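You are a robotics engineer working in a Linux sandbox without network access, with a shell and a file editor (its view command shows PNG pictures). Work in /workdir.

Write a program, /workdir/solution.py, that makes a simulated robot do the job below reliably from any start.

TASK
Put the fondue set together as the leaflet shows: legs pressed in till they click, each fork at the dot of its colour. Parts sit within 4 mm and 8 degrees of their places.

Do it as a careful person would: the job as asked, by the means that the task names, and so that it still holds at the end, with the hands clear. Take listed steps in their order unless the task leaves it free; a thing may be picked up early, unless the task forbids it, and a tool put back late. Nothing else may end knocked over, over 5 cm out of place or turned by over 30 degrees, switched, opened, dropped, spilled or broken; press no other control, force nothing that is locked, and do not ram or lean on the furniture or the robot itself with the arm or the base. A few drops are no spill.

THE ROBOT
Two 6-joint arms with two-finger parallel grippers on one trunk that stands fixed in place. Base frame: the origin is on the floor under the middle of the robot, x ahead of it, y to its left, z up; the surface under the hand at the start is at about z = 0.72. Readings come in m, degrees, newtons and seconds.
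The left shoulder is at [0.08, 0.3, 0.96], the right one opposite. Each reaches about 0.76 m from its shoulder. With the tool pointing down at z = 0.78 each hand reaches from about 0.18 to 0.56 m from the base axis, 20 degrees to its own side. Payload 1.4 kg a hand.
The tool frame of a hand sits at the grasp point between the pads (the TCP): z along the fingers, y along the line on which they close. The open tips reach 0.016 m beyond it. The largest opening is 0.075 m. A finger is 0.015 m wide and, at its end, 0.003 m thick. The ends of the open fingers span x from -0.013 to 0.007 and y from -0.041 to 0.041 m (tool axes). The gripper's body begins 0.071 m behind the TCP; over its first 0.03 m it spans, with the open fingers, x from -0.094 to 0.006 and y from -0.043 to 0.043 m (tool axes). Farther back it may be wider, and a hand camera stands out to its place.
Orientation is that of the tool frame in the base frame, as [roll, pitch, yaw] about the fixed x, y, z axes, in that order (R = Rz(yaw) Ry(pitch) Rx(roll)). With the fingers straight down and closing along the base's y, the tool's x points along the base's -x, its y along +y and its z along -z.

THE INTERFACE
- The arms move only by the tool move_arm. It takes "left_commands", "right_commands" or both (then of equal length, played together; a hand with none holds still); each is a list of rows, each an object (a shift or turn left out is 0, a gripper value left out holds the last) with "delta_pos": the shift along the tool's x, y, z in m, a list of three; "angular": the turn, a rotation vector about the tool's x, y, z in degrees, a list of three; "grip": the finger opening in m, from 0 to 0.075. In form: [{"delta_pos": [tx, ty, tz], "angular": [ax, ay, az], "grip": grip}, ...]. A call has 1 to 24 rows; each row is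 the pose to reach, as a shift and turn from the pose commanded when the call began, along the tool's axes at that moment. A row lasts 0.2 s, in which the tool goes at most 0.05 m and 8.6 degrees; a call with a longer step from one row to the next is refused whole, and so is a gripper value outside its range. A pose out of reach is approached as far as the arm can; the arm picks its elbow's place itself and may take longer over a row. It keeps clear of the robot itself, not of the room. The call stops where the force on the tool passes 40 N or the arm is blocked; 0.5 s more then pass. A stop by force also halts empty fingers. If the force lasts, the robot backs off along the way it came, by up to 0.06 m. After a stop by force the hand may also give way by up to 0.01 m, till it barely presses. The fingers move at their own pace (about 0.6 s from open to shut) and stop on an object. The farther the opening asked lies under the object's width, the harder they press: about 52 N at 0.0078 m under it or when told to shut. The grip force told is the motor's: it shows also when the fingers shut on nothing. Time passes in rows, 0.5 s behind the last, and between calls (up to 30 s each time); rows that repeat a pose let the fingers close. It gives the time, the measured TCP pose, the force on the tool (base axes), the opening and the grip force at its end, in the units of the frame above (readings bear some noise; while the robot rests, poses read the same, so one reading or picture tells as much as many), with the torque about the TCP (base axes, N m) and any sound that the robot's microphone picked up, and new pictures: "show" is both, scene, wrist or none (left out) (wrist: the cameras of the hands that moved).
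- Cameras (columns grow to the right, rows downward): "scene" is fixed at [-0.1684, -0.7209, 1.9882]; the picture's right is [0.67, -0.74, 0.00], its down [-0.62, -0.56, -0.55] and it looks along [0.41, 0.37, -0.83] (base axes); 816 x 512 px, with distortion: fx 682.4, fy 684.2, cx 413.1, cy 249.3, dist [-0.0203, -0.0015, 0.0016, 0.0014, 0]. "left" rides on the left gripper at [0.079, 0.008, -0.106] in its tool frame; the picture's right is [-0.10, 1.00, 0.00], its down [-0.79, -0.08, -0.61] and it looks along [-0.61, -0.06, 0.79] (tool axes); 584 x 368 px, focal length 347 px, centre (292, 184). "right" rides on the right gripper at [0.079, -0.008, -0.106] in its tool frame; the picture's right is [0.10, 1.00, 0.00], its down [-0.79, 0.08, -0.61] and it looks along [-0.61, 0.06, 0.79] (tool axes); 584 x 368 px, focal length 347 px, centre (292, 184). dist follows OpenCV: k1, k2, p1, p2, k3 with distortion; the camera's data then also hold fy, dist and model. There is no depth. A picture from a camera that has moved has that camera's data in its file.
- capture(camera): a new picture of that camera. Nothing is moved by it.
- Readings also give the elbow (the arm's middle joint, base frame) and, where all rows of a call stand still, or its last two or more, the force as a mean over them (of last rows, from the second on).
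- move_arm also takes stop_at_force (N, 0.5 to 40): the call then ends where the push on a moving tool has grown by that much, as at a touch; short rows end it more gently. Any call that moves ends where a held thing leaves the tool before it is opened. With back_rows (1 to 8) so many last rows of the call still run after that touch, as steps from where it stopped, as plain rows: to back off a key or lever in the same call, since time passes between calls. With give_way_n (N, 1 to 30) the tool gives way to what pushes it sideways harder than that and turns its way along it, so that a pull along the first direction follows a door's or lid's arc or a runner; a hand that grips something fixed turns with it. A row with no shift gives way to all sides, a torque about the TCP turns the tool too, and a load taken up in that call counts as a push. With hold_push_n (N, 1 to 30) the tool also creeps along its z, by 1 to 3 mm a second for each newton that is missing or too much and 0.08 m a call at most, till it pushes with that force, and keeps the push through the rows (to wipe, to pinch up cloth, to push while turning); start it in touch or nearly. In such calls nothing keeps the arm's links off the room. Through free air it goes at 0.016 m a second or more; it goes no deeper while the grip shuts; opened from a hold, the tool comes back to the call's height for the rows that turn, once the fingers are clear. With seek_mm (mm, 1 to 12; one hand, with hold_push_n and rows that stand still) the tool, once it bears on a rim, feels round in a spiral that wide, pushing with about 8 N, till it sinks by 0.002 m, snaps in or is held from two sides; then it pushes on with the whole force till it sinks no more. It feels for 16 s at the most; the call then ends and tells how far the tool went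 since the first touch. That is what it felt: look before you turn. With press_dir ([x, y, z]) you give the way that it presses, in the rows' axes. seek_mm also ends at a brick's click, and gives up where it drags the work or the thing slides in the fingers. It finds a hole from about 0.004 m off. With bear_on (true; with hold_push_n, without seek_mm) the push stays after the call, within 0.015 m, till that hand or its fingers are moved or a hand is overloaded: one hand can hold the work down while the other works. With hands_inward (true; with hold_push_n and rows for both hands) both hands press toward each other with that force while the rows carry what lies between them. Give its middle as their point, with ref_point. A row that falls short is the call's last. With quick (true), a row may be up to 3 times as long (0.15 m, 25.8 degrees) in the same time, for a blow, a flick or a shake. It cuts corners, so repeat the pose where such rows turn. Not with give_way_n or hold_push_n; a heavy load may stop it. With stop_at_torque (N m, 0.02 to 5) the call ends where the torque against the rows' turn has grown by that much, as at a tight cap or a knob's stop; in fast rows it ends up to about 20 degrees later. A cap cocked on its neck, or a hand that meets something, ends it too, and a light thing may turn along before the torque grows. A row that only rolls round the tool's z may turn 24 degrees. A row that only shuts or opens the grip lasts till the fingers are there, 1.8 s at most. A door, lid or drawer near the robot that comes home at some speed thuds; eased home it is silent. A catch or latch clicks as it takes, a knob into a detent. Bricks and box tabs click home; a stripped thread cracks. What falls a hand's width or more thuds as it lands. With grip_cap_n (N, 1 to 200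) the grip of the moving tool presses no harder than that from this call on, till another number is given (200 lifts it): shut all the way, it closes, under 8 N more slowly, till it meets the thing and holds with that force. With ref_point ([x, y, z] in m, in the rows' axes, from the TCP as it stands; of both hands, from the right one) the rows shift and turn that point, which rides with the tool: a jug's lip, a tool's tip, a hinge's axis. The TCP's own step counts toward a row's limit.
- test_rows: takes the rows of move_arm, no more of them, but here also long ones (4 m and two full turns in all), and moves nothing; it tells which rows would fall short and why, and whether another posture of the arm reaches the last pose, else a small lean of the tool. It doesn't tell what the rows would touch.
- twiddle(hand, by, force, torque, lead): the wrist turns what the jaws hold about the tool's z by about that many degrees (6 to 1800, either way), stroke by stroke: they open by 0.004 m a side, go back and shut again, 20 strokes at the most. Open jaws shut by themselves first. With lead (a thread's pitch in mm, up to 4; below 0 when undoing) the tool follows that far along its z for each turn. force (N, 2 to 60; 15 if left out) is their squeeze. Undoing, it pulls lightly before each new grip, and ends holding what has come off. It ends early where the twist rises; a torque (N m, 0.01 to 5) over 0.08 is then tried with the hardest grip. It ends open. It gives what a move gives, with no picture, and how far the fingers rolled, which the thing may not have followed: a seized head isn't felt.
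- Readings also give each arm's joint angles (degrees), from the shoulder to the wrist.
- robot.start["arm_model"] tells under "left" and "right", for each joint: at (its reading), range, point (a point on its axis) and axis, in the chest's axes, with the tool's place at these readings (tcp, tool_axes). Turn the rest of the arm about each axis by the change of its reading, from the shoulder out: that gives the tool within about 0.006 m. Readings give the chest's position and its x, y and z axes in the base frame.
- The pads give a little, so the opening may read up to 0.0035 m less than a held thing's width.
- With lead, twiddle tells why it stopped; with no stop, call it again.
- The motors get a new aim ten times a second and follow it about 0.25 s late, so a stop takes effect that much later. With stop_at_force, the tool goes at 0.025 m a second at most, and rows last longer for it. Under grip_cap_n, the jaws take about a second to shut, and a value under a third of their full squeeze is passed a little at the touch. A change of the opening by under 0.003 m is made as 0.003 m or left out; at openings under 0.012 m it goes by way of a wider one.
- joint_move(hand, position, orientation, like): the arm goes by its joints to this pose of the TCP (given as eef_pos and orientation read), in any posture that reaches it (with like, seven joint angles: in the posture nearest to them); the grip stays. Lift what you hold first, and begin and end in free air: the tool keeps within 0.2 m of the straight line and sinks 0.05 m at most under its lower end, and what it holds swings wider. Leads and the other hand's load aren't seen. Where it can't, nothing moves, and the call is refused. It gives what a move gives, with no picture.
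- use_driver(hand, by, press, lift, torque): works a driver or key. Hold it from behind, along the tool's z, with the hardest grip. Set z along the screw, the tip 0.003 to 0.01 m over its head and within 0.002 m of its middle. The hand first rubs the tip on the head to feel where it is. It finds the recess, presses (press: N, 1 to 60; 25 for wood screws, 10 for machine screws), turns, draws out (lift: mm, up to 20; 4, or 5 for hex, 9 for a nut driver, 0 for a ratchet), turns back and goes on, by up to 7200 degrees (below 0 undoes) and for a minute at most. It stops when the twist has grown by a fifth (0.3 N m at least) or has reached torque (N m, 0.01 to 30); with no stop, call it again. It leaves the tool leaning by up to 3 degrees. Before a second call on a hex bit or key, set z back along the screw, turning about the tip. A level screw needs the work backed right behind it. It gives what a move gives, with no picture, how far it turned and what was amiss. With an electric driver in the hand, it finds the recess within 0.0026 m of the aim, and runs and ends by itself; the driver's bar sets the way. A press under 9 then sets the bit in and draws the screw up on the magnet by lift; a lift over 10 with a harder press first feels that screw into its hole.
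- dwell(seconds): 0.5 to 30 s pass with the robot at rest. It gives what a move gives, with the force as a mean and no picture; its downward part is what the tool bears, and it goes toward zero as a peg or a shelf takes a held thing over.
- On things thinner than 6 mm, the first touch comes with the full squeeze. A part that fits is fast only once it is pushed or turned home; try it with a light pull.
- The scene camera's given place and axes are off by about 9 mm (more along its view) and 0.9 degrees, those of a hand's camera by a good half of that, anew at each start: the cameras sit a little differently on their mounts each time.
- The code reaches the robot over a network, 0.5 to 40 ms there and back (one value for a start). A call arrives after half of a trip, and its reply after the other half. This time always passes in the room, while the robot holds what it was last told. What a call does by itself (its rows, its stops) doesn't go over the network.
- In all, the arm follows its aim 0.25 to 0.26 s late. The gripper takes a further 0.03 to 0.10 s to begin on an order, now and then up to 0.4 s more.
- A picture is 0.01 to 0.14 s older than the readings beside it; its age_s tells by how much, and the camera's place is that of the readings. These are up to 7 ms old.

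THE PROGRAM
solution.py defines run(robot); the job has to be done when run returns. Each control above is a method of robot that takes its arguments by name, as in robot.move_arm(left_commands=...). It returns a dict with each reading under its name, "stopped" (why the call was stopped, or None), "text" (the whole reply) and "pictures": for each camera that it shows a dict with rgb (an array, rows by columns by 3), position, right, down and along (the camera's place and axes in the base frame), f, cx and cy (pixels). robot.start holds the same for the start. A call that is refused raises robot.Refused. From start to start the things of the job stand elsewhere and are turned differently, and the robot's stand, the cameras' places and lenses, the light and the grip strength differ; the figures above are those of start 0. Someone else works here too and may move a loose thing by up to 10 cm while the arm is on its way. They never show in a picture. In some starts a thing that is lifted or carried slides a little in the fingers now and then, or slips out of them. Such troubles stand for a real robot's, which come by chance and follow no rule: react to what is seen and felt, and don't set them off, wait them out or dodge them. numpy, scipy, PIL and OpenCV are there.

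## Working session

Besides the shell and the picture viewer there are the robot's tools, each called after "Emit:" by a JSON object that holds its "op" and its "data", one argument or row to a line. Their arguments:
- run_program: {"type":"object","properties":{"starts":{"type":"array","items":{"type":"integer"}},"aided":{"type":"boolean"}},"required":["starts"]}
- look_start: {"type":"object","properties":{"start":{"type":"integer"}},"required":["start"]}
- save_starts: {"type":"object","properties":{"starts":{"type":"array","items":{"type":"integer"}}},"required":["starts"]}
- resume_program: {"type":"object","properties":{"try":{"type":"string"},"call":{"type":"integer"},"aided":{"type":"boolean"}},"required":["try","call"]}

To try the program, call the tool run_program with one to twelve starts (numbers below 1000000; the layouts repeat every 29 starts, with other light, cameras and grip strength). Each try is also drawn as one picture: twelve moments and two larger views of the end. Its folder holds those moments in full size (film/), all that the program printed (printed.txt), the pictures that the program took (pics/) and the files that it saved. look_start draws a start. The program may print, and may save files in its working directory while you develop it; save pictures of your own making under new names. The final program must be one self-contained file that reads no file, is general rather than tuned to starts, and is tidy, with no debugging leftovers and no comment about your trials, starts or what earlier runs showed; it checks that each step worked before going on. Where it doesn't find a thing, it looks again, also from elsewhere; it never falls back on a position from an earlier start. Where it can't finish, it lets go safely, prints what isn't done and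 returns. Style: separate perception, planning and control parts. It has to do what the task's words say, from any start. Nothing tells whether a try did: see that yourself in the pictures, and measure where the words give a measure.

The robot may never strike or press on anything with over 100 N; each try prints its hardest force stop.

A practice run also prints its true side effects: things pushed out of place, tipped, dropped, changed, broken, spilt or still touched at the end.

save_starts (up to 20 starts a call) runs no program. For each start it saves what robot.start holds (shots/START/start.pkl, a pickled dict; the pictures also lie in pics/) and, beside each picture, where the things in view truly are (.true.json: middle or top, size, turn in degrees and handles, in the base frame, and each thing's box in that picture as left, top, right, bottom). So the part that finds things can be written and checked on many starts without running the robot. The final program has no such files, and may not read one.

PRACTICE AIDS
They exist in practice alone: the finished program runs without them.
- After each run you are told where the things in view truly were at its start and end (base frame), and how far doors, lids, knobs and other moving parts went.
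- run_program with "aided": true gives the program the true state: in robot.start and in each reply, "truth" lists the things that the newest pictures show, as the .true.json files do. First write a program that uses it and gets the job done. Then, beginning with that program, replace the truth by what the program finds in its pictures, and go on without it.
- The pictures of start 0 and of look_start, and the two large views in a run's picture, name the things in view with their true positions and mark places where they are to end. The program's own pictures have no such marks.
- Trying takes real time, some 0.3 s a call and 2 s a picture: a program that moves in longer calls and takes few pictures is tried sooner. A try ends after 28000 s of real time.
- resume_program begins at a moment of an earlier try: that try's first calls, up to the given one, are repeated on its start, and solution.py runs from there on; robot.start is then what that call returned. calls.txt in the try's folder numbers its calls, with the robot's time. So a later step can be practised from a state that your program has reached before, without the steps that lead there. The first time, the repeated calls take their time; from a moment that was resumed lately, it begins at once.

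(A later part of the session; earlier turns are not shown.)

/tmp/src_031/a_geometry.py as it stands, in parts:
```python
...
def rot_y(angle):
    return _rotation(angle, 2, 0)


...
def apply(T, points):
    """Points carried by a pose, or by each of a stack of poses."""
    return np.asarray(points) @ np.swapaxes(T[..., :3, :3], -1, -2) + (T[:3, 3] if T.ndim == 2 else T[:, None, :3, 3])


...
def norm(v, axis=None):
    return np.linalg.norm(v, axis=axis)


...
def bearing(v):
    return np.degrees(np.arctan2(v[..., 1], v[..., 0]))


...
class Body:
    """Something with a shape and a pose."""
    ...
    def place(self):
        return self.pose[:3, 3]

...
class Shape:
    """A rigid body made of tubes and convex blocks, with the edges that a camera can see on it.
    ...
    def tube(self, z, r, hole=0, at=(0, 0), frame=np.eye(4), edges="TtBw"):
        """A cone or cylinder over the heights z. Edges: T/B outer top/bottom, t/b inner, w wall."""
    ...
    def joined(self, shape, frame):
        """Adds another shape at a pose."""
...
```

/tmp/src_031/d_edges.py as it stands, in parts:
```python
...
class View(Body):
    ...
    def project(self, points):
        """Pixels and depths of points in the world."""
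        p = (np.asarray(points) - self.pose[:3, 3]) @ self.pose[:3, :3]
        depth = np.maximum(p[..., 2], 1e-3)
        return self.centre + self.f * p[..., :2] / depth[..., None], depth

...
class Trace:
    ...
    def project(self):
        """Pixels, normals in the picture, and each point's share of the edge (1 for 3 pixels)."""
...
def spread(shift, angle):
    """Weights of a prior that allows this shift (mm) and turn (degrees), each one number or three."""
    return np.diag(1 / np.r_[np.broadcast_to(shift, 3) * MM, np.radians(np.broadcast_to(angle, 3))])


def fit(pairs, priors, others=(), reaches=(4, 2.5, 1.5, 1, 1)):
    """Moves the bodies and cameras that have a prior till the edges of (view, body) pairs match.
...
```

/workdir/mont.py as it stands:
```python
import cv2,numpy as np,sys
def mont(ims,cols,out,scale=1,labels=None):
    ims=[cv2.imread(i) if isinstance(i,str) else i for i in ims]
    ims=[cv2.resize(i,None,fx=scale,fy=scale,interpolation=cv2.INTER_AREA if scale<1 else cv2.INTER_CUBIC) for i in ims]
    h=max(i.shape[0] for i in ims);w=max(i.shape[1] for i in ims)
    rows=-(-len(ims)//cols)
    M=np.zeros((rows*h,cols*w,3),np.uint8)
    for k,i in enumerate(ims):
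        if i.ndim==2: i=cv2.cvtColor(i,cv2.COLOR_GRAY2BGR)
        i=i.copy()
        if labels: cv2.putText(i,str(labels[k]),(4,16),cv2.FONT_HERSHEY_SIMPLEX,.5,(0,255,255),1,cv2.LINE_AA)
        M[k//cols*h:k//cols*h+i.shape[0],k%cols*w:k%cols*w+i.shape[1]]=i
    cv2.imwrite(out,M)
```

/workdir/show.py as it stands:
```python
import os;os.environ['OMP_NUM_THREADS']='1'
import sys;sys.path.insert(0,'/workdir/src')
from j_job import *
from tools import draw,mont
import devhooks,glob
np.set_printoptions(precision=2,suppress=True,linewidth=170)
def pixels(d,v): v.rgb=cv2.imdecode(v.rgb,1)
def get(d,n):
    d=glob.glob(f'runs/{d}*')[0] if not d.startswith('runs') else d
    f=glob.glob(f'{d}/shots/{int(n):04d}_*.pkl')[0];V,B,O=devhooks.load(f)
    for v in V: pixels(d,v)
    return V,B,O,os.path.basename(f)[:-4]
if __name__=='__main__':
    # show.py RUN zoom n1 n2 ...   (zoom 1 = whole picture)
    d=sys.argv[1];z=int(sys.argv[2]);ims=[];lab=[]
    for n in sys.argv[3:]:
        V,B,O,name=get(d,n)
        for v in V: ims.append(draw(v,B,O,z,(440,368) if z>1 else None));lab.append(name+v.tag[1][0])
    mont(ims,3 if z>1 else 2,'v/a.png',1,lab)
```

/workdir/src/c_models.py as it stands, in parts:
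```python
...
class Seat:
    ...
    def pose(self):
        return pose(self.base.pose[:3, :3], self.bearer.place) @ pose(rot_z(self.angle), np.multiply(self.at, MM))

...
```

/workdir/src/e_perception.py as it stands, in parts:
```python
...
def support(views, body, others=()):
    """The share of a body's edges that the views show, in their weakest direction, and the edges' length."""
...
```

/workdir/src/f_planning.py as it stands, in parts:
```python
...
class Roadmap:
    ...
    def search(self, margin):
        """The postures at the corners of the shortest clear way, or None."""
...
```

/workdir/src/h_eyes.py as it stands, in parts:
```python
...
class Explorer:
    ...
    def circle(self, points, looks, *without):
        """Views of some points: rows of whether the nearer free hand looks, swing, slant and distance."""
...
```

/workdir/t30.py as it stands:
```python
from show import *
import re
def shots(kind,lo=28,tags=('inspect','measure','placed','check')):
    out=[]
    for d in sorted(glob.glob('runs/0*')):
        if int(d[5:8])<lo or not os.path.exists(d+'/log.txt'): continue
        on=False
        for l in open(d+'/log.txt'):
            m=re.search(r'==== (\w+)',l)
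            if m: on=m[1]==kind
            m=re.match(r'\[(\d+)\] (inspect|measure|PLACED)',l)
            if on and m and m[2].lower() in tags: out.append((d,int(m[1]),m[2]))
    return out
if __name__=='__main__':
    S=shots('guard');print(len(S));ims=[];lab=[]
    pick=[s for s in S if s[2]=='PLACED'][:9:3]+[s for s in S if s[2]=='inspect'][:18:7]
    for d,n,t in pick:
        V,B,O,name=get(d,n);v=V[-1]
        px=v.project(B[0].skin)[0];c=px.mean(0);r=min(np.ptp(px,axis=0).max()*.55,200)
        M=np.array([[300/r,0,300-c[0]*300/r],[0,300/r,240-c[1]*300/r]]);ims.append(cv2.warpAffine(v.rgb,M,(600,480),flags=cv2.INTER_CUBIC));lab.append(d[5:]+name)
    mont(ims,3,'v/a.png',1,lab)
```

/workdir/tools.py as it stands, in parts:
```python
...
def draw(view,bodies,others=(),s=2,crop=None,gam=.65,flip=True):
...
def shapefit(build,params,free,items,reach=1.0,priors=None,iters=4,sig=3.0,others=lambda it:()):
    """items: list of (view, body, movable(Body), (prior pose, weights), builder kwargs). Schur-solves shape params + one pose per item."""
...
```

View /workdir/v/a.png

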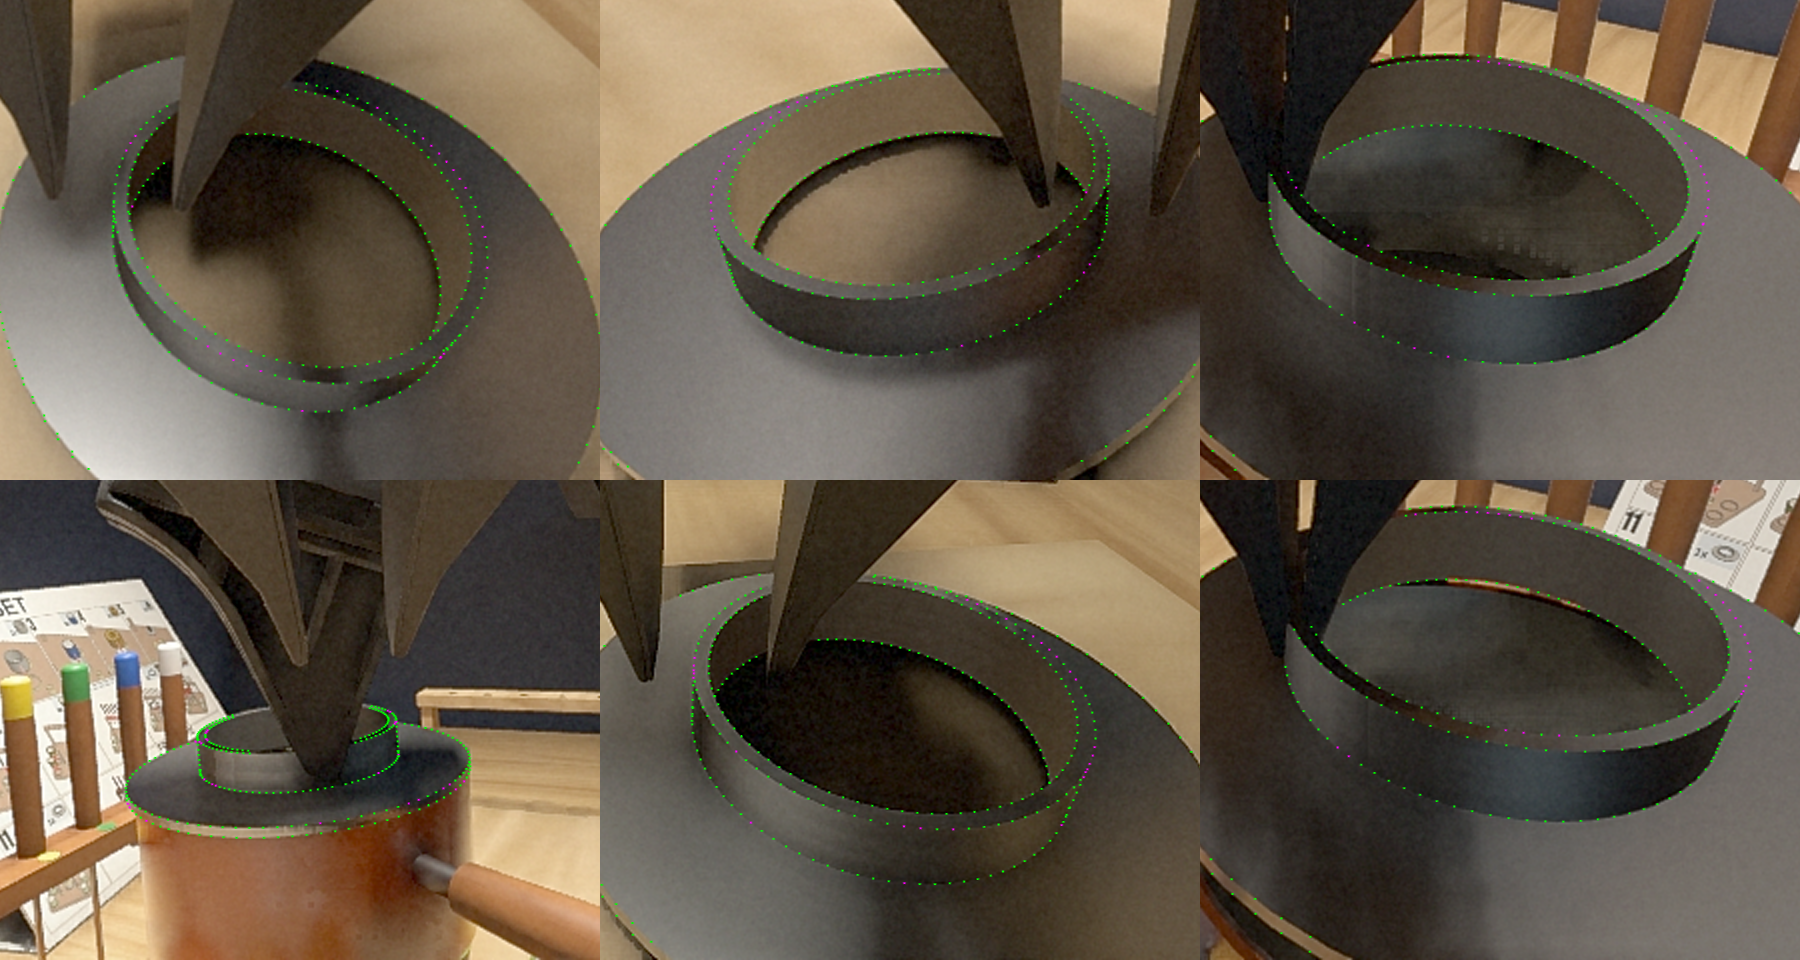

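```bash
cd /workdir; cat > t32.py <<'E'
from t30 import *
from tools import shapefit
G=(Shape().tube((0, 3.2), 61, 55, edges="").tube((3.2, 6.4), 68.4, 55, edges="TB").tube((3.7, 6.4), 56, 37.1, edges="")
            .tube((3.4, 21.6), 40.2, 37.1, edges="Ttbw").circle(7.6,40.25))
for d,n,t in shots('guard',29,('inspect','placed')):
    V,B,O,name=get(d,n);b=Body(G,B[0].pose);oo=[o for o in O if o.name!='guard']
    fit([(v,b) for v in V],{b:(b.pose,spread(4,3))},oo,(3,2,1.5,1))
    pot=[o for o in O if o.name=='pot'][0]
    if t=='PLACED':
        q=Body(pot.shape,pot.pose);fit([(v,q) for v in V],{q:(q.pose,spread(4,3))},oo+[b],(3,2,1.5,1))
        print(d[5:],t,(b.place-B[0].place)*1000,'rel pot',(b.place-pot.place)*1000,(b.place-q.place)*1000,round(support(V,b,oo)[0],2),'z',round(b.place[2]*1000,1),'pot',round(pot.place[2]*1000,1))
    else: print(d[5:],round(b.place[2]*1000,1),end='; ')
def build(p):
    frame = pose(rot_y(90), (0.066, 0, p['hz']*MM))
    H=Shape().tube((0, p['l1']), p['r0'], frame=frame, edges="w").tube((p['l1'], p['l2']), (p['r1'], p['r2']), frame=frame, edges="TBw")
    return (Shape().tube((p['zw'], 76.3), p['ro'], p['ri'], edges="Ttbw").tube((6, p['zw']), (55, p['ro']), edges="")
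            .tube((0, 6), 44, edges="").joined(H, np.eye(4)))
p=dict(hz=56.5,l1=19.3,l2=82,r0=5,r1=7.7,r2=9.9,zw=17,ro=66.3,ri=63.6)
items=[];OO={}
for d,n,t in shots('pot',29):
    V,B,O,name=get(d,n)
    for v in V:
        b=Body(B[0].shape,B[0].pose);OO[v]=[o for o in O if o.name!='pot']
        items.append((v,b,b,(b.pose,spread(1.5,1)),{}))
print(len(items))
def sh(): return np.percentile([support([v],b,OO[v])[0] for v,b,*_ in items],[0,10,50,90])
print(sh())
for reach in (3,2,1.5,1):
    print(shapefit(build,p,list(p),items,reach,iters=2,others=lambda v:OO[v]),sh())
ims=[draw(v,[b],OO[v],1) for v,b,*_ in items[::len(items)//9][:9]];mont(ims,3,'v/a.png',1,['']*9)
E
python3 t32.py
```

```text
030_start117 732.3; 030_start117 731.9; 030_start117 PLACED [0.5  0.19 0.49] rel pot [ 1.78 -0.23 74.03] [ 1.68 -0.24 74.22] 0.64 z 910.4 pot 836.3
030_start118 732.4; 030_start118 732.6; 030_start118 733.2; 030_start118 732.0; 030_start118 732.3; 030_start118 PLACED [0.32 0.29 0.87] rel pot [-0.16  1.15 73.71] [-0.8   0.9  74.38] 0.66 z 910.7 pot 837.0
030_start135 731.9; 030_start135 731.8; 030_start135 PLACED [0.21 0.13 0.99] rel pot [-1.    2.23 75.15] [-0.33  0.6  75.79] 0.53 z 911.8 pot 836.7
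030_start135 PLACED [-0.47  0.13  2.16] rel pot [-2.23  1.14 75.19] [-1.11  2.38 75.98] 0.38 z 911.9 pot 836.7
031_start124 732.4; 031_start124 732.4; 031_start124 PLACED [0.46 0.23 0.73] rel pot [ 1.27  0.3  74.5 ] [ 1.22  0.11 74.59] 0.67 z 910.8 pot 836.3
031_start137 733.4; 031_start137 733.4; 031_start137 PLACED [-0.04  0.2   1.68] rel pot [ 1.08  0.78 73.83] [ 0.91  1.05 73.53] 0.61 z 911.1 pot 837.3
031_start142 731.8; 031_start142 732.2; 031_start142 PLACED [0.63 0.19 0.57] rel pot [ 0.71 -1.19 74.09] [ 0.72 -1.61 74.31] 0.71 z 910.7 pot 836.6
032_start150 733.0; 032_start150 733.0; 032_start150 PLACED [0.67 0.27 0.53] rel pot [ 1.47  1.08 74.59] [ 1.99  1.4  74.12] 0.6 z 912.1 pot 837.5
032_start155 732.0; 032_start155 732.2; 032_start155 PLACED [-0.24  0.06  1.36] rel pot [ 0.2   0.57 73.77] [-1.49  1.18 74.2 ] 0.6 z 910.5 pot 836.7
032_start156 731.1; 032_start156 731.0; 115
[0.31 0.49 0.64 0.75]
hz=55.61(0.09) l1=19.28(0.12) l2=82.41(0.14) r0=4.84(0.04) r1=7.62(0.06) r2=10.14(0.05) zw=16.54(0.07) ro=66.06(0.06) ri=63.41(0.06) [0.36 0.5  0.65 0.75]
hz=55.54(0.08) l1=19.36(0.10) l2=82.58(0.13) r0=4.88(0.03) r1=7.70(0.04) r2=10.22(0.04) zw=16.58(0.06) ro=66.08(0.05) ri=63.24(0.05) [0.37 0.54 0.68 0.78]
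hz=55.52(0.06) l1=19.40(0.09) l2=82.65(0.12) r0=4.92(0.03) r1=7.71(0.04) r2=10.23(0.03) zw=16.54(0.05) ro=66.11(0.05) ri=63.20(0.05) [0.37 0.58 0.69 0.8 ]
hz=55.51(0.05) l1=19.42(0.08) l2=82.74(0.11) r0=4.96(0.02) r1=7.71(0.03) r2=10.23(0.03) zw=16.50(0.05) ro=66.14(0.05) ri=63.19(0.05) [0.38 0.59 0.7  0.81]
```

View /workdir/v/a.png

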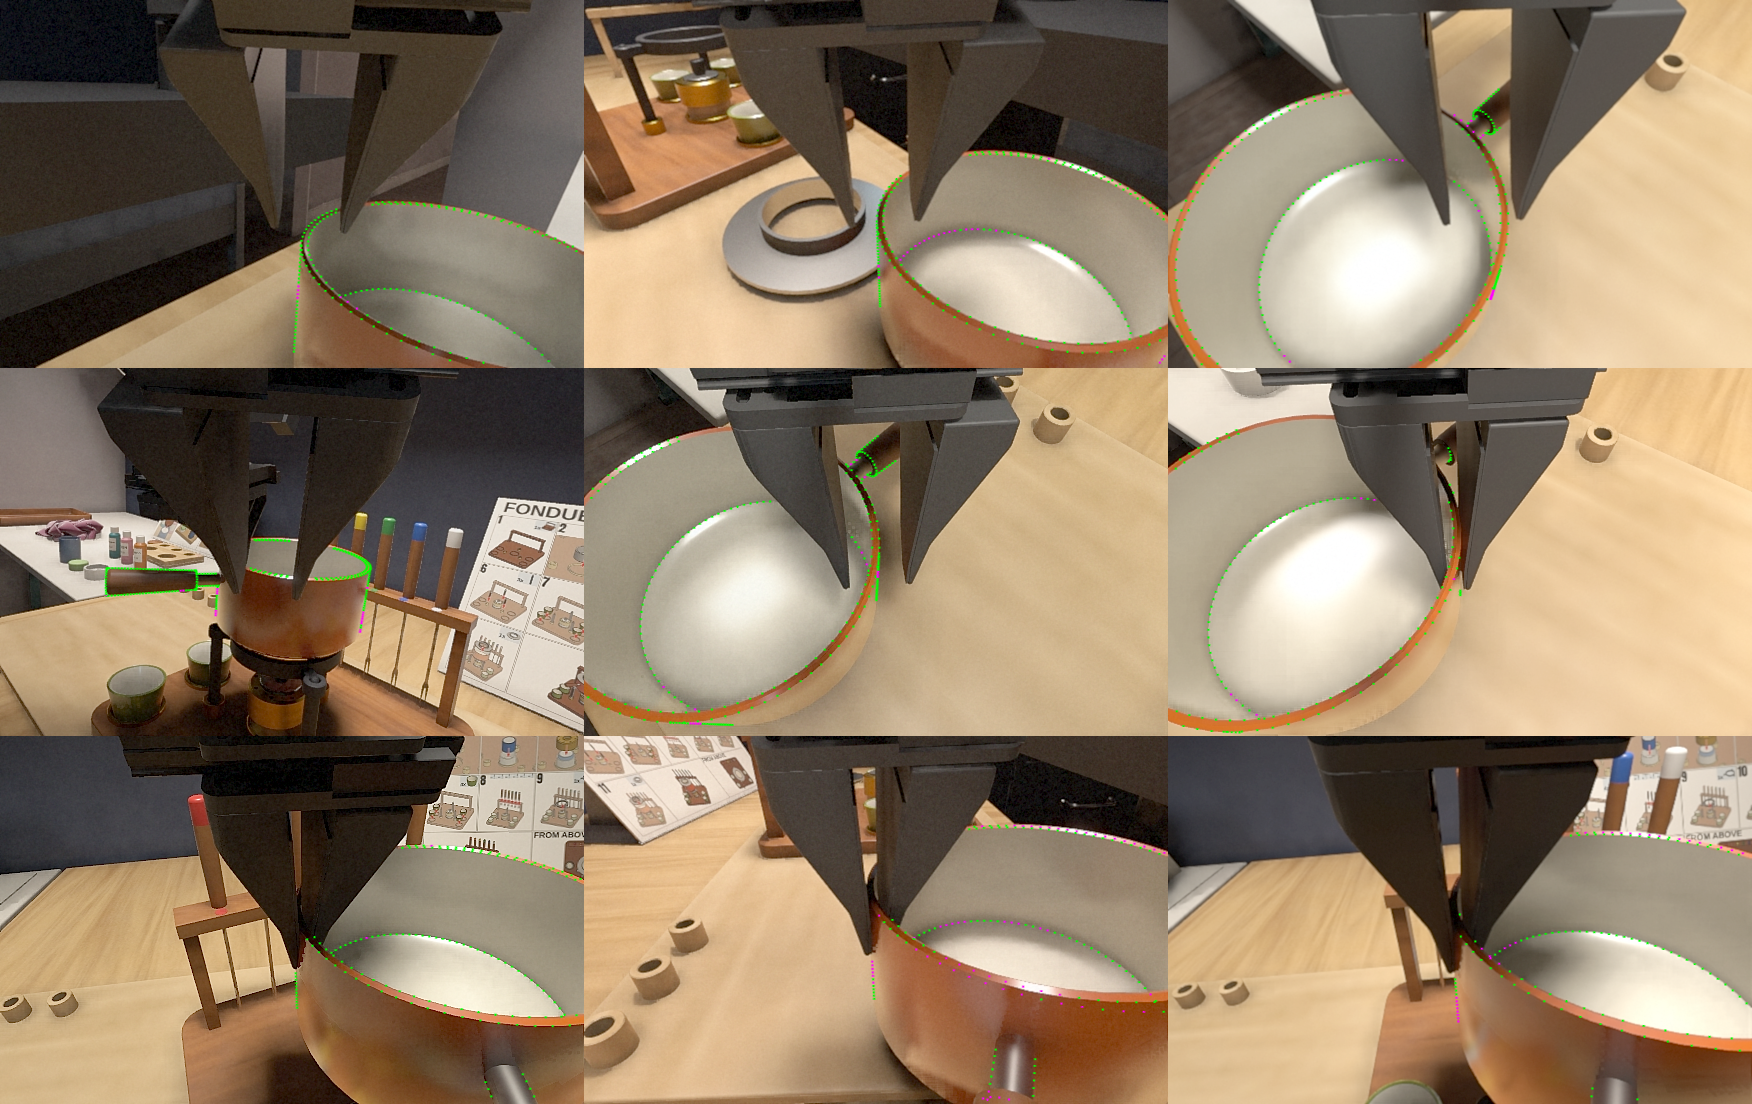

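```bash
cd /workdir; cat > stats2.py <<'E'
import glob,re,sys,numpy as np,collections
D=collections.defaultdict(list)
for f in sorted(glob.glob('runs/0*/log.txt')):
    if int(f[5:8])<int(sys.argv[1]): continue
    cur=None
    for l in open(f):
        m=re.search(r'==== (\w+) (\w+) (\S+) .* lean (\S+)',l)
        if m: cur=dict(k=m[1],run=f[14:-8],side=m[2][0],cost=float(m[3]),lean=float(m[4]),ev=[],n=l.split()[0]);D[m[1]].append(cur)
        m=re.search(r'(pecked|hooked|down|pressed) \[(\S+),(\S+),(\S+)\]',l)
        if m and cur: cur['ev'].append(f'{m[1][0]}{float(m[4]):.1f}')
        m=re.search(r'PLACED \w+ \S+ \[(\S+),(\S+),(\S+)\]',l)
        if m and cur: cur['ev'].append(f'P{float(m[3]):.1f}')
        m=re.search(r'gap (\S+) \S+ \S+ \[',l)
        if m and cur: cur['gap']=float(m[1])
for k in sys.argv[2:]:
    L=[c for c in D[k] if c['ev']];easy=[c for c in L if sum(e[0] in 'h' or e[0]=='p' for e in c['ev'])<=(1 if k=='cover' else 2) and len(c['ev'])<=4 and c['ev'][-1][0]=='P']
    print(k,len(L),'easy',len(easy),'first z',np.percentile([float(c['ev'][0][1:]) for c in easy],[0,50,90,100]).round(1),'leans',np.percentile([c['lean'] for c in easy],[0,50,90,100]).round(),'gap',np.percentile([c['gap'] for c in L if 'gap' in c],[0,50,100]))
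    for c in L:
        if c not in easy: print('  ',c['run'],c['n'],c['side'],c['cost'],round(c['lean']),' '.join(c['ev'][:16]))
E
python3 stats2.py 26 burner tin cover snuffer cup ring pot guard leg
```

```text
burner 20 easy 13 first z [-1.1  0.5  1.3  5.6] leans [11. 25. 39. 45.] gap [49.5 50.7 50.9]
   115 [81] r 1.43 42 p2.4 p1.1 p2.2 d1.7 P-0.1
   117 [48] r 0.49 24 p2.4 p0.8 p0.5 d0.3 P0.2
   118 [70] r 1.19 32 p4.5 p6.0 p7.4 p2.3 p0.2 d0.7 P0.2
   135 [72] r 1.68 49 p2.8 p2.3 p0.2 d0.4 P0.1
   124 [75] r 0.74 29 p3.5 p1.8 p4.5 p4.5 p1.6 p4.9 p5.4 p0.0 d0.0 P0.1
   130 [52] r 4.54 57 p6.7 p1.0 p3.5 d3.4 p2.7 p1.1 p5.3 d5.3 p2.0 p5.8 p0.9 p2.7 d2.8 p1.1 p2.5 d2.6
   155 [71] r 1.23 45 p3.9 p3.7 p0.9 p1.2 d1.7 P0.2
tin 20 easy 19 first z [ 4.5 14.3 15.9 16.4] leans [ 0. 10. 27. 31.] gap [40.9 41.3 42.2]
   135 [147] r 1.37 24 p25.8 p25.8 p25.4 p3.1 d2.8 P0.9
cover 20 easy 18 first z [-0.8 -0.3  0.2  0.4] leans [ 0. 10. 11. 21.] gap [57.5  58.75 59.2 ]
   135 [210] r 0.39 10 h8.7 h-0.5 d0.3 P0.1
   160 [121] r 4.59 52 h4.4 h3.9 h4.8 h8.5 h7.4 h8.8 h7.5 h9.8
snuffer 19 easy 19 first z [-2.4 -1.3  0.1  3.3] leans [ 1. 13. 23. 32.] gap [14.1 14.4 14.8]
cup 66 easy 62 first z [-1.8 -0.8  0.4  4.5] leans [ 9. 15. 47. 56.] gap [ 2.4  51.75 52.8 ]
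   135 [533] l 0.96 47 p1.6 p1.1 p-0.3 d-0.5 P0.0
   137 [402] r 1.63 54 p4.9 p2.5 p0.5 d0.8 P-0.2
   163 [384] l 0.73 52 p4.6 p4.8 p0.2 d1.2 P-0.3
   163 [436] r 1.99 56 p1.9 p1.6 p0.8 p1.4 d2.7
ring 11 easy 11 first z [1.6 2.5 4.4 4.7] leans [5. 5. 5. 5.] gap [5.9 6.6 6.7]
pot 12 easy 11 first z [-3.5 -2.6 -0.7  4.4] leans [10. 20. 20. 35.] gap [3.1  4.25 6.7 ]
   135 [1019] l 1.41 10 p4.4 p5.1 p4.7 p4.3 p3.6 p8.5 p-1.0 d-0.4 P0.4
guard 10 easy 6 first z [-3.1 -0.6  0.2  0.4] leans [19. 21. 21. 21.] gap [1.6 2.7 3.7]
   110 [1061] r 0.08 21 p1.6 p1.1 p2.4 p1.8 p2.3 p2.0 p1.7 p1.8 p2.5 p0.2 d0.7 P0.6
   117 [1325] r 0.06 6 p5.4 p5.5 p0.4 d1.1 P1.0
   135 [1111] r 0.07 21 p5.7 p5.6 p5.0 p4.3 p5.9 p5.0 p5.4 p5.6 p2.8 p-0.4 d2.2 P1.7 P0.5
   142 [958] r 0.07 21 p7.1 p6.9 p0.1 d0.8 P1.0
leg 60 easy 10 first z [-0.6  0.7  1.3  2.7] leans [20. 30. 31. 40.] gap [10.1 10.9 11.2]
   111 [342] l 0.14 30 p14.6 p15.5 p-0.5 P0.7
   88 [221] l 0.31 40 p-0.1 p-0.2 p14.2 p14.6 p14.7 p15.0 p0.9 p13.5 p-1.5 p0.7
   88 [421] l 1.32 17 p-4.2 p2.5 p3.2 p5.9 p6.2 p4.1
   88 [515] l 1.95 7 p-2.8 p-3.1 p-2.4 p-4.5 p-2.8 p1.0
   88 [647] l 2.95 11 p6.6 p13.8 p7.0 p4.9 p-0.2 p-0.2 p13.3 p-0.4
   88 [777] l 3.41 10 p1.4 p-0.1 p10.4 p0.2 p10.1 p14.1 p-0.4 p14.7 p-0.0
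   117 [220] l 0.3 40 p1.4
   117 [253] l 0.04 20 p2.6
   117 [287] l 0.33 40 p0.8
   118 [254] l 0.16 30 p0.8
   118 [291] l 0.04 20 p3.2
   118 [326] l 0.16 30 p-0.1
   135 [295] l 0.31 40 p15.3 p0.5
   135 [341] l 0.14 30 p1.2
   135 [372] l 0.16 30 p0.7
   140 [270] l 0.15 30 p0.5
   140 [310] l 0.14 30 p16.0 p15.7 p15.0 p-0.4
   140 [360] l 0.14 30 p-0.1
   144 [258] l 0.18 30 p0.9
   144 [292] l 0.15 30 p15.4 p-0.1
   144 [333] l 0.16 30 p1.3
   124 [307] l 0.14 30 p-0.4
   124 [340] l 0.04 20 p4.2
   124 [374] l 0.14 30 p0.6
   130 [254] l 0.3 40 p0.5
   132 [261] l 0.31 40 p-1.2
   132 [301] l 0.04 20 p2.4
   132 [334] l 0.31 40 p1.4
   137 [198] l 0.15 30 p0.3
   137 [234] l 0.04 20 p4.1
   137 [268] l 0.14 30 p1.4
   142 [255] l 0.15 30 p0.5
   142 [292] l 0.04 20 p3.1
   142 [329] l 0.16 30 p0.3
   150 [193] l 0.3 40 p15.9 p15.9 p0.7
   150 [246] l 0.04 20 p3.3
   150 [283] l 0.15 30 p3.6
   150 [320] r 0.0 10 p8.2
   155 [259] l 0.22 30 p-0.6
   155 [296] l 0.04 20 p4.3
   155 [330] l 0.14 30 p0.7
   156 [231] l 0.22 30 p0.7
   156 [270] l 0.01 10 p5.8
   156 [314] l 0.17 30 p15.5 p0.2
   158 [206] l 0.05 20 p1.9
   158 [246] l 0.0 10 p4.9
   158 [287] l 0.01 10 p4.8
   163 [194] l 0.3 40 p14.4 p14.3 p-1.2
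   163 [243] l 0.04 20 p6.4
   163 [279] l 0.15 30 p0.9
```

```bash
cd /workdir; python3 stats2.py 29 fork | cut -c1-150; ./lg 032_start155 '====|Trouble' 110 | grep -A3 -B2 Trouble
```

```text
fork 66 easy 51 first z [ 90.4  93.2 101.  115.1] leans [15. 40. 50. 56.] gap [12.  12.9 13.3]
   117 [721] r 0.13 40 p113.9 p115.2 p115.4 p114.7 p114.9 p114.1 p115.7 p114.4 p114.1 p115.3 p114.9 p116.0 p114.9 p114.8
   117 [1035] r 0.1 40 p114.7 p114.8 p115.5 p114.3 p115.2 p113.9 p114.6 p114.3 p114.1 p93.1 d-1.5 P-1.0
   118 [737] r 0.11 40 p114.1 p114.3 p114.4 p114.2 p114.1 p114.9 p113.9 p114.0 p114.6 p113.5 p114.3 p113.2 p113.2 p93.8
   118 [1165] r 0.16 40 p114.7 p114.8 p93.9 d0.8 P0.4
   135 [822] r 0.1 39 p114.4 p115.5 p95.7 d0.5 P1.2
   132 [587] r 0.2 41 p114.0 p113.9 p114.1 p114.0 p91.6 d0.6 P2.2
   132 [726] r 0.97 50 p115.3 p115.2 p114.4 p93.8 d-0.1 P1.3
   132 [914] r 0.12 40 p113.1 p113.9 p113.6 p114.3 p92.5 d0.5 P0.5
   132 [1038] r 0.13 40 p111.1 p93.7 p111.4 p111.2 p109.9 p109.1 p107.0 p94.2 p94.2 p114.2 p114.1 p114.4 p113.6 p114.0
   137 [460] r 1.05 49 p114.3 p113.5 p114.4 p114.8 p92.5 d0.2 P0.7
   150 [582] r 0.2 50 p114.6 p114.1 p92.2 d-0.4 P2.3
   155 [581] r 0.18 40 p114.4 p114.4 p115.2 p114.2 p114.5 p114.4 p114.0 p114.5 p113.7 p114.4 p97.2 d-1.8 P1.1
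   155 [909] r 0.11 40 p114.0 p113.3 p114.1 p113.6 p114.0 p113.4 p113.3 p114.4 p114.5 p93.1 d0.3 P1.1
   155 [1214] r 0.11 40 p114.5 p114.2 p113.7 p113.8 p113.3 p114.1 p114.2 p113.8 p114.5 p115.3 p114.8 p95.7 d0.4 P0.9
   156 [880] r 0.13 40 p114.2 p113.4 p112.8 p112.8 p113.2 p96.9 d0.6 P0.5
[576] ==== fork right 0.19 from [309.1,-543.8,850.5] lean 40.00 grip [-5.3,0.0,48.5] open 33.60
[581] ==== fork right 0.18 from [310.8,-542.2,848.6] lean 39.58 grip [-5.3,0.0,48.5] open 33.60
[801] Trouble the fork does not go into its place
[846] ==== fork right 0.85 from [489.6,-541.9,850.5] lean 40.00 grip [-5.3,0.0,63.5] open 33.60
[851] ==== fork right 1.16 from [489.2,-546.7,848.1] lean 49.74 grip [-5.0,0.0,47.2] open 24.60
[909] ==== fork right 0.11 from [345.2,-543.4,850.5] lean 40.00 grip [-5.3,0.0,48.5] open 33.60
[1154] ==== fork right 0.18 from [453.5,-542.3,850.5] lean 40.00 grip [-5.3,0.0,48.5] open 33.60
[1214] ==== fork right 0.11 from [381.3,-543.0,850.5] lean 40.00 grip [-5.3,0.0,48.5] open 33.60
[1428] Trouble the fork does not go into its place
[1492] ==== ring right 0.70 from [331.9,-428.2,729.8] lean 5.24 grip [41.9,24.5,18.5] open 26.40
[1529] ==== pot left 0.57 from [307.0,242.2,729.1] lean 20.02 grip [36.3,-54.1,69.5] open 24.50
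[1564] ==== guard right 0.07 from [523.6,-432.4,731.0] lean 21.49 grip [38.3,4.4,28.5] open 22.40
```

```bash
cd /workdir; cat > stats3.py <<'E'
import glob,re,sys,numpy as np,collections
for f in sorted(glob.glob('runs/0*/log.txt')):
    if int(f[5:8])<int(sys.argv[1]): continue
    cur=None;out=[]
    for l in open(f):
        m=re.search(r'==== (\w+) (\w+)',l)
        if m:
            cur=m[1]=='fork'
            if cur and (not out or out[-1]): out.append([])
        m=re.search(r'settled \[(\S+),(\S+),(\S+)\]',l)
        if m: last=(float(m[1]),float(m[2]))
        m=re.search(r'pecked \[(\S+),(\S+),(\S+)\]',l)
        if m and cur: out[-1].append(f'{last[0]:.1f},{last[1]:.1f}'+('*' if float(m[3])<108 else ''))
    if out: print(f[5:-8]);[print('   ',' '.join(o)) for o in out if len(o)>1];print('    first:',' '.join(o[0] for o in out if len(o)==1))
E
python3 stats3.py 29; awk -F'[][]' '$2>=590 && $2<=660' runs/032_start155/log.txt | cut -c1-150; cat t17.py
```

```text
030_start117
    0.8,0.1 -2.4,0.2 -0.4,-1.1 -0.1,0.5 0.3,1.2 1.9,-0.4 -2.5,-1.3 -1.0,0.8 0.8,-1.6 1.1,1.0 -1.5,-0.6 -0.9,1.3 -0.1,-2.4 0.2,2.9
    0.1,0.2 1.1,-0.6 -0.0,0.0 -0.5,0.0 0.7,1.9 0.8,-1.4 -1.7,-0.9 -0.2,0.9 -2.2,1.7 3.4,0.6*
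    first: 0.4,0.7* -0.0,-0.2* -0.5,-0.8* 0.2,0.5* 0.2,0.0*
030_start118
    -0.6,-0.9 1.1,0.6 -0.5,0.7 1.0,-0.4 -1.2,0.4 -0.8,-2.1 0.4,2.0 1.1,-1.2 -0.5,-0.1 -2.7,1.4 1.7,0.1 -2.8,-1.9 -1.1,1.9 0.5,-2.3*
    -0.5,-0.7 0.1,0.6 1.7,-0.4*
    first: 1.2,1.4* 0.1,0.5* 0.1,-0.0* 0.5,0.7* 0.1,-0.1*
030_start135
    0.5,-1.1 -0.7,1.4 -1.6,0.2*
    first: -1.3,-0.2* -0.4,1.0* 0.4,0.2* 0.2,-0.0* -1.1,-0.7*
030_start140
    first: 1.4,1.5* 2.4,1.1*
030_start144
    first: 0.2,0.7* -0.2,-0.8*
031_start124
    first: 1.2,0.4* 0.9,0.6* 0.3,0.1* 0.6,-0.6* 0.3,-0.4* -0.1,-0.5*
031_start132
    -0.2,0.4 -0.7,-1.4 1.0,-0.4 -1.9,0.3 1.5,1.0*
    -0.5,-0.5 -0.0,0.9 0.5,-0.3 -1.2,0.6*
    -0.3,-0.1 -1.2,-0.4 1.0,0.5 1.0,-1.0 -0.8,1.1*
    0.4,0.9 -1.4,-0.8* 0.4,-1.3 -0.5,-0.6 -1.0,0.7 1.9,-1.2 0.9,0.5* 1.4,-0.4* 1.2,0.4* 2.3,0.1 1.1,0.2 -1.8,0.1 0.2,1.8 -0.9,-2.0
    first: 0.7,-0.0* 0.6,0.8*
031_start137
    -0.6,-1.4 1.0,0.3 -0.2,0.7 -1.5,1.2 0.9,-0.7*
    0.1,-0.2 0.5,0.3*
    first: 0.5,-0.6* -0.1,0.2* 0.2,-0.3* -0.9,0.0*
031_start142
    first: 1.8,0.8* -0.6,0.7* 0.1,-0.3* 0.1,-0.4* -2.1,-0.2* -0.3,-0.3*
032_start150
    -0.2,-0.9 -0.8,0.4*
    0.1,0.6 -0.1,-0.4 0.5,-0.7*
    -0.1,0.0 0.4,-0.7*
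    first: 0.1,-0.4* 0.3,0.2* -0.3,-0.2*
032_start155
    -0.1,-0.4 -1.2,0.6 0.7,-0.0 0.6,1.1 -0.4,-1.4 2.3,-0.2 -1.5,1.3 0.1,-0.5 -1.8,-1.4 2.4,-1.2 0.1,0.4*
    -0.3,-0.2 1.3,1.1 -0.2,-0.3 -0.0,0.8 -0.0,-0.8 -1.5,0.6 1.4,-1.0 -0.9,-1.1 -0.1,2.1 2.3,0.1*
    -0.1,-0.2 -1.0,0.9 0.2,0.6 -0.5,-0.6 1.4,-0.0 1.4,-1.8 0.9,1.6 -1.6,-1.1 -0.1,-1.8 -2.1,0.6 -1.2,0.4 0.6,-0.3*
    first: -0.6,0.3* 0.3,0.6* -0.7,-0.7*
032_start156
    0.1,-0.1 -0.0,1.3*
    1.2,0.3 1.4,1.1*
    -0.6,-0.1 1.1,0.6 -0.5,-0.3 0.1,-1.0 -0.3,1.8 1.2,-0.6*
    first: 1.3,-0.6* -0.3,0.2* -0.5,-1.4*
[590] gap 12.90 13.60 58.30 [-0.8,1.8,-0.3]
[603] measure 3 0.65 slid [3.4,-0.2,-1.0] [0.3,0.3,-0.2] bias [-0.7,-0.1,-0.0] gap 12.90
[603] hover [-3.9,-1.3,124.8] tilt 0.32 yaw 0.17
[612] measure 3 0.71 slid [-0.2,0.2,0.7] [0.1,-0.3,-0.1] bias [-0.4,0.0,-0.2] gap 12.90
[612] hover [1.6,0.5,116.4] tilt 0.42 yaw -0.05
[616] settled [-0.1,-0.4,117.4] tilt 0.09 [-1.4,-0.9,-0.7]
[617] pecked [0.6,0.6,114.4] tilt 0.31 [2.2,1.5,4.1]
[623] measure 3 0.60 slid [0.4,0.1,-0.2] [-0.1,0.8,0.2] bias [-0.7,0.3,0.7] gap 12.90
[623] hover [-1.7,-0.1,117.4] tilt 0.81 yaw -0.03
[627] settled [-1.2,0.6,115.8] tilt 0.11 [4.3,1.8,2.9]
[628] pecked [8.2,4.9,114.4] tilt 1.68 [1.9,1.1,5.8]
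[634] measure 3 0.64 slid [2.3,0.3,-2.2] [-0.2,3.9,0.2] bias [-0.4,-0.2,0.8] gap 12.90
[634] hover [-5.4,-2.8,115.0] tilt 3.37 yaw 0.05
[645] measure 3 0.59 slid [1.8,0.1,1.3] [-0.1,0.3,0.1] bias [0.5,-1.1,3.1] gap 12.90
[645] hover [1.9,-0.6,117.2] tilt 0.23 yaw -0.12
[649] settled [0.7,-0.0,115.6] tilt 0.14 [2.1,2.1,2.4]
[650] pecked [2.7,1.3,115.2] tilt 0.37 [-0.4,-1.0,-0.5]
[656] measure 3 0.64 slid [0.6,-0.0,-0.8] [-0.2,1.4,0.3] bias [-0.4,-0.5,3.2] gap 12.90
[656] hover [-3.6,-0.4,116.7] tilt 1.43 yaw -0.04
from show import *
# strips along the fork's axis: RUN n...
def strip(v,f,z0=-122,z1=10,w=14,k=5):
    ax=f.pose[:3,2];side=unit(np.cross(ax,f.place-v.place))
    zs=np.arange(z1,z0,-1/k);xs=np.arange(-w,w,1/k)
    P=f.place+(zs[:,None,None]*ax+xs[None,:,None]*side)*MM
    im=cv2.remap(v.rgb,v.project(P)[0].astype(np.float32),None,cv2.INTER_CUBIC)
    im=(255*np.clip(im[...,::-1]/np.percentile(im,97),0,1)**.7).astype(np.uint8)
    for z in range(0,len(zs),10*k): im[z:z+2,w*k]=(255,0,255)
    return np.ascontiguousarray(im)
if __name__=='__main__':
    ims=[];lab=[]
    for a in sys.argv[1:]:
        d,n=a.split(':')
        V,B,O,name=get(d,n)
        for v in V[1:]:
            ims.append(strip(v,B[0]));lab.append(f'{n} {wrap(bearing(B[0].place-v.place)-yaw_of(B[0].pose)):.0f}')
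    mont(ims,12,'v/a.png',1,lab)
```

```bash
cd /workdir; grep -E 'measure 3' runs/032_start155/log.txt | awk -F'[][]' '$2>909 && $2<1160 {printf "%s ", $2}'; cat > t33.py <<'E'
from show import *
ims=[];lab=[]
for a in sys.argv[1:]:
    d,n=a.split(':');V,B,O,name=get(d,n)
    for v in V[1:]:
        f=B[0];tip=apply(f.pose,UP*-0.095);c=v.project(tip)[0];z=5
        raw=draw(v,[],O,z,None,flip=False);ov=draw(v,B,O,z,None,flip=False)
        for im in (ov,):
            x,y=((c+.5)*z).astype(int);im=cv2.copyMakeBorder(im,400,400,400,400,0)[y+400-300:y+400+280,x+400-150:x+400+150];ims.append(np.ascontiguousarray(im[::-1,::-1]));lab.append(f'{n} {bearing(f.place-v.place):.0f} {norm(tip-v.place):.2f}')
mont(ims,6,'v/a.png',1,lab)
E
python3 t33.py 032_start155:612 032_start155:623 032_start155:645 $(grep -E 'measure 3' runs/032_start155/log.txt | awk -F'[][]' '$2>930 && $2<1160 {print "032_start155:"$2}' | sed -n '2p;4p;7p')
```

```text
933 942 952 962 972 981 992 1003 1014 1021 1031 1041 1049 1059 1067 1078 1089 1099 1109 1118 1129 1139 
```

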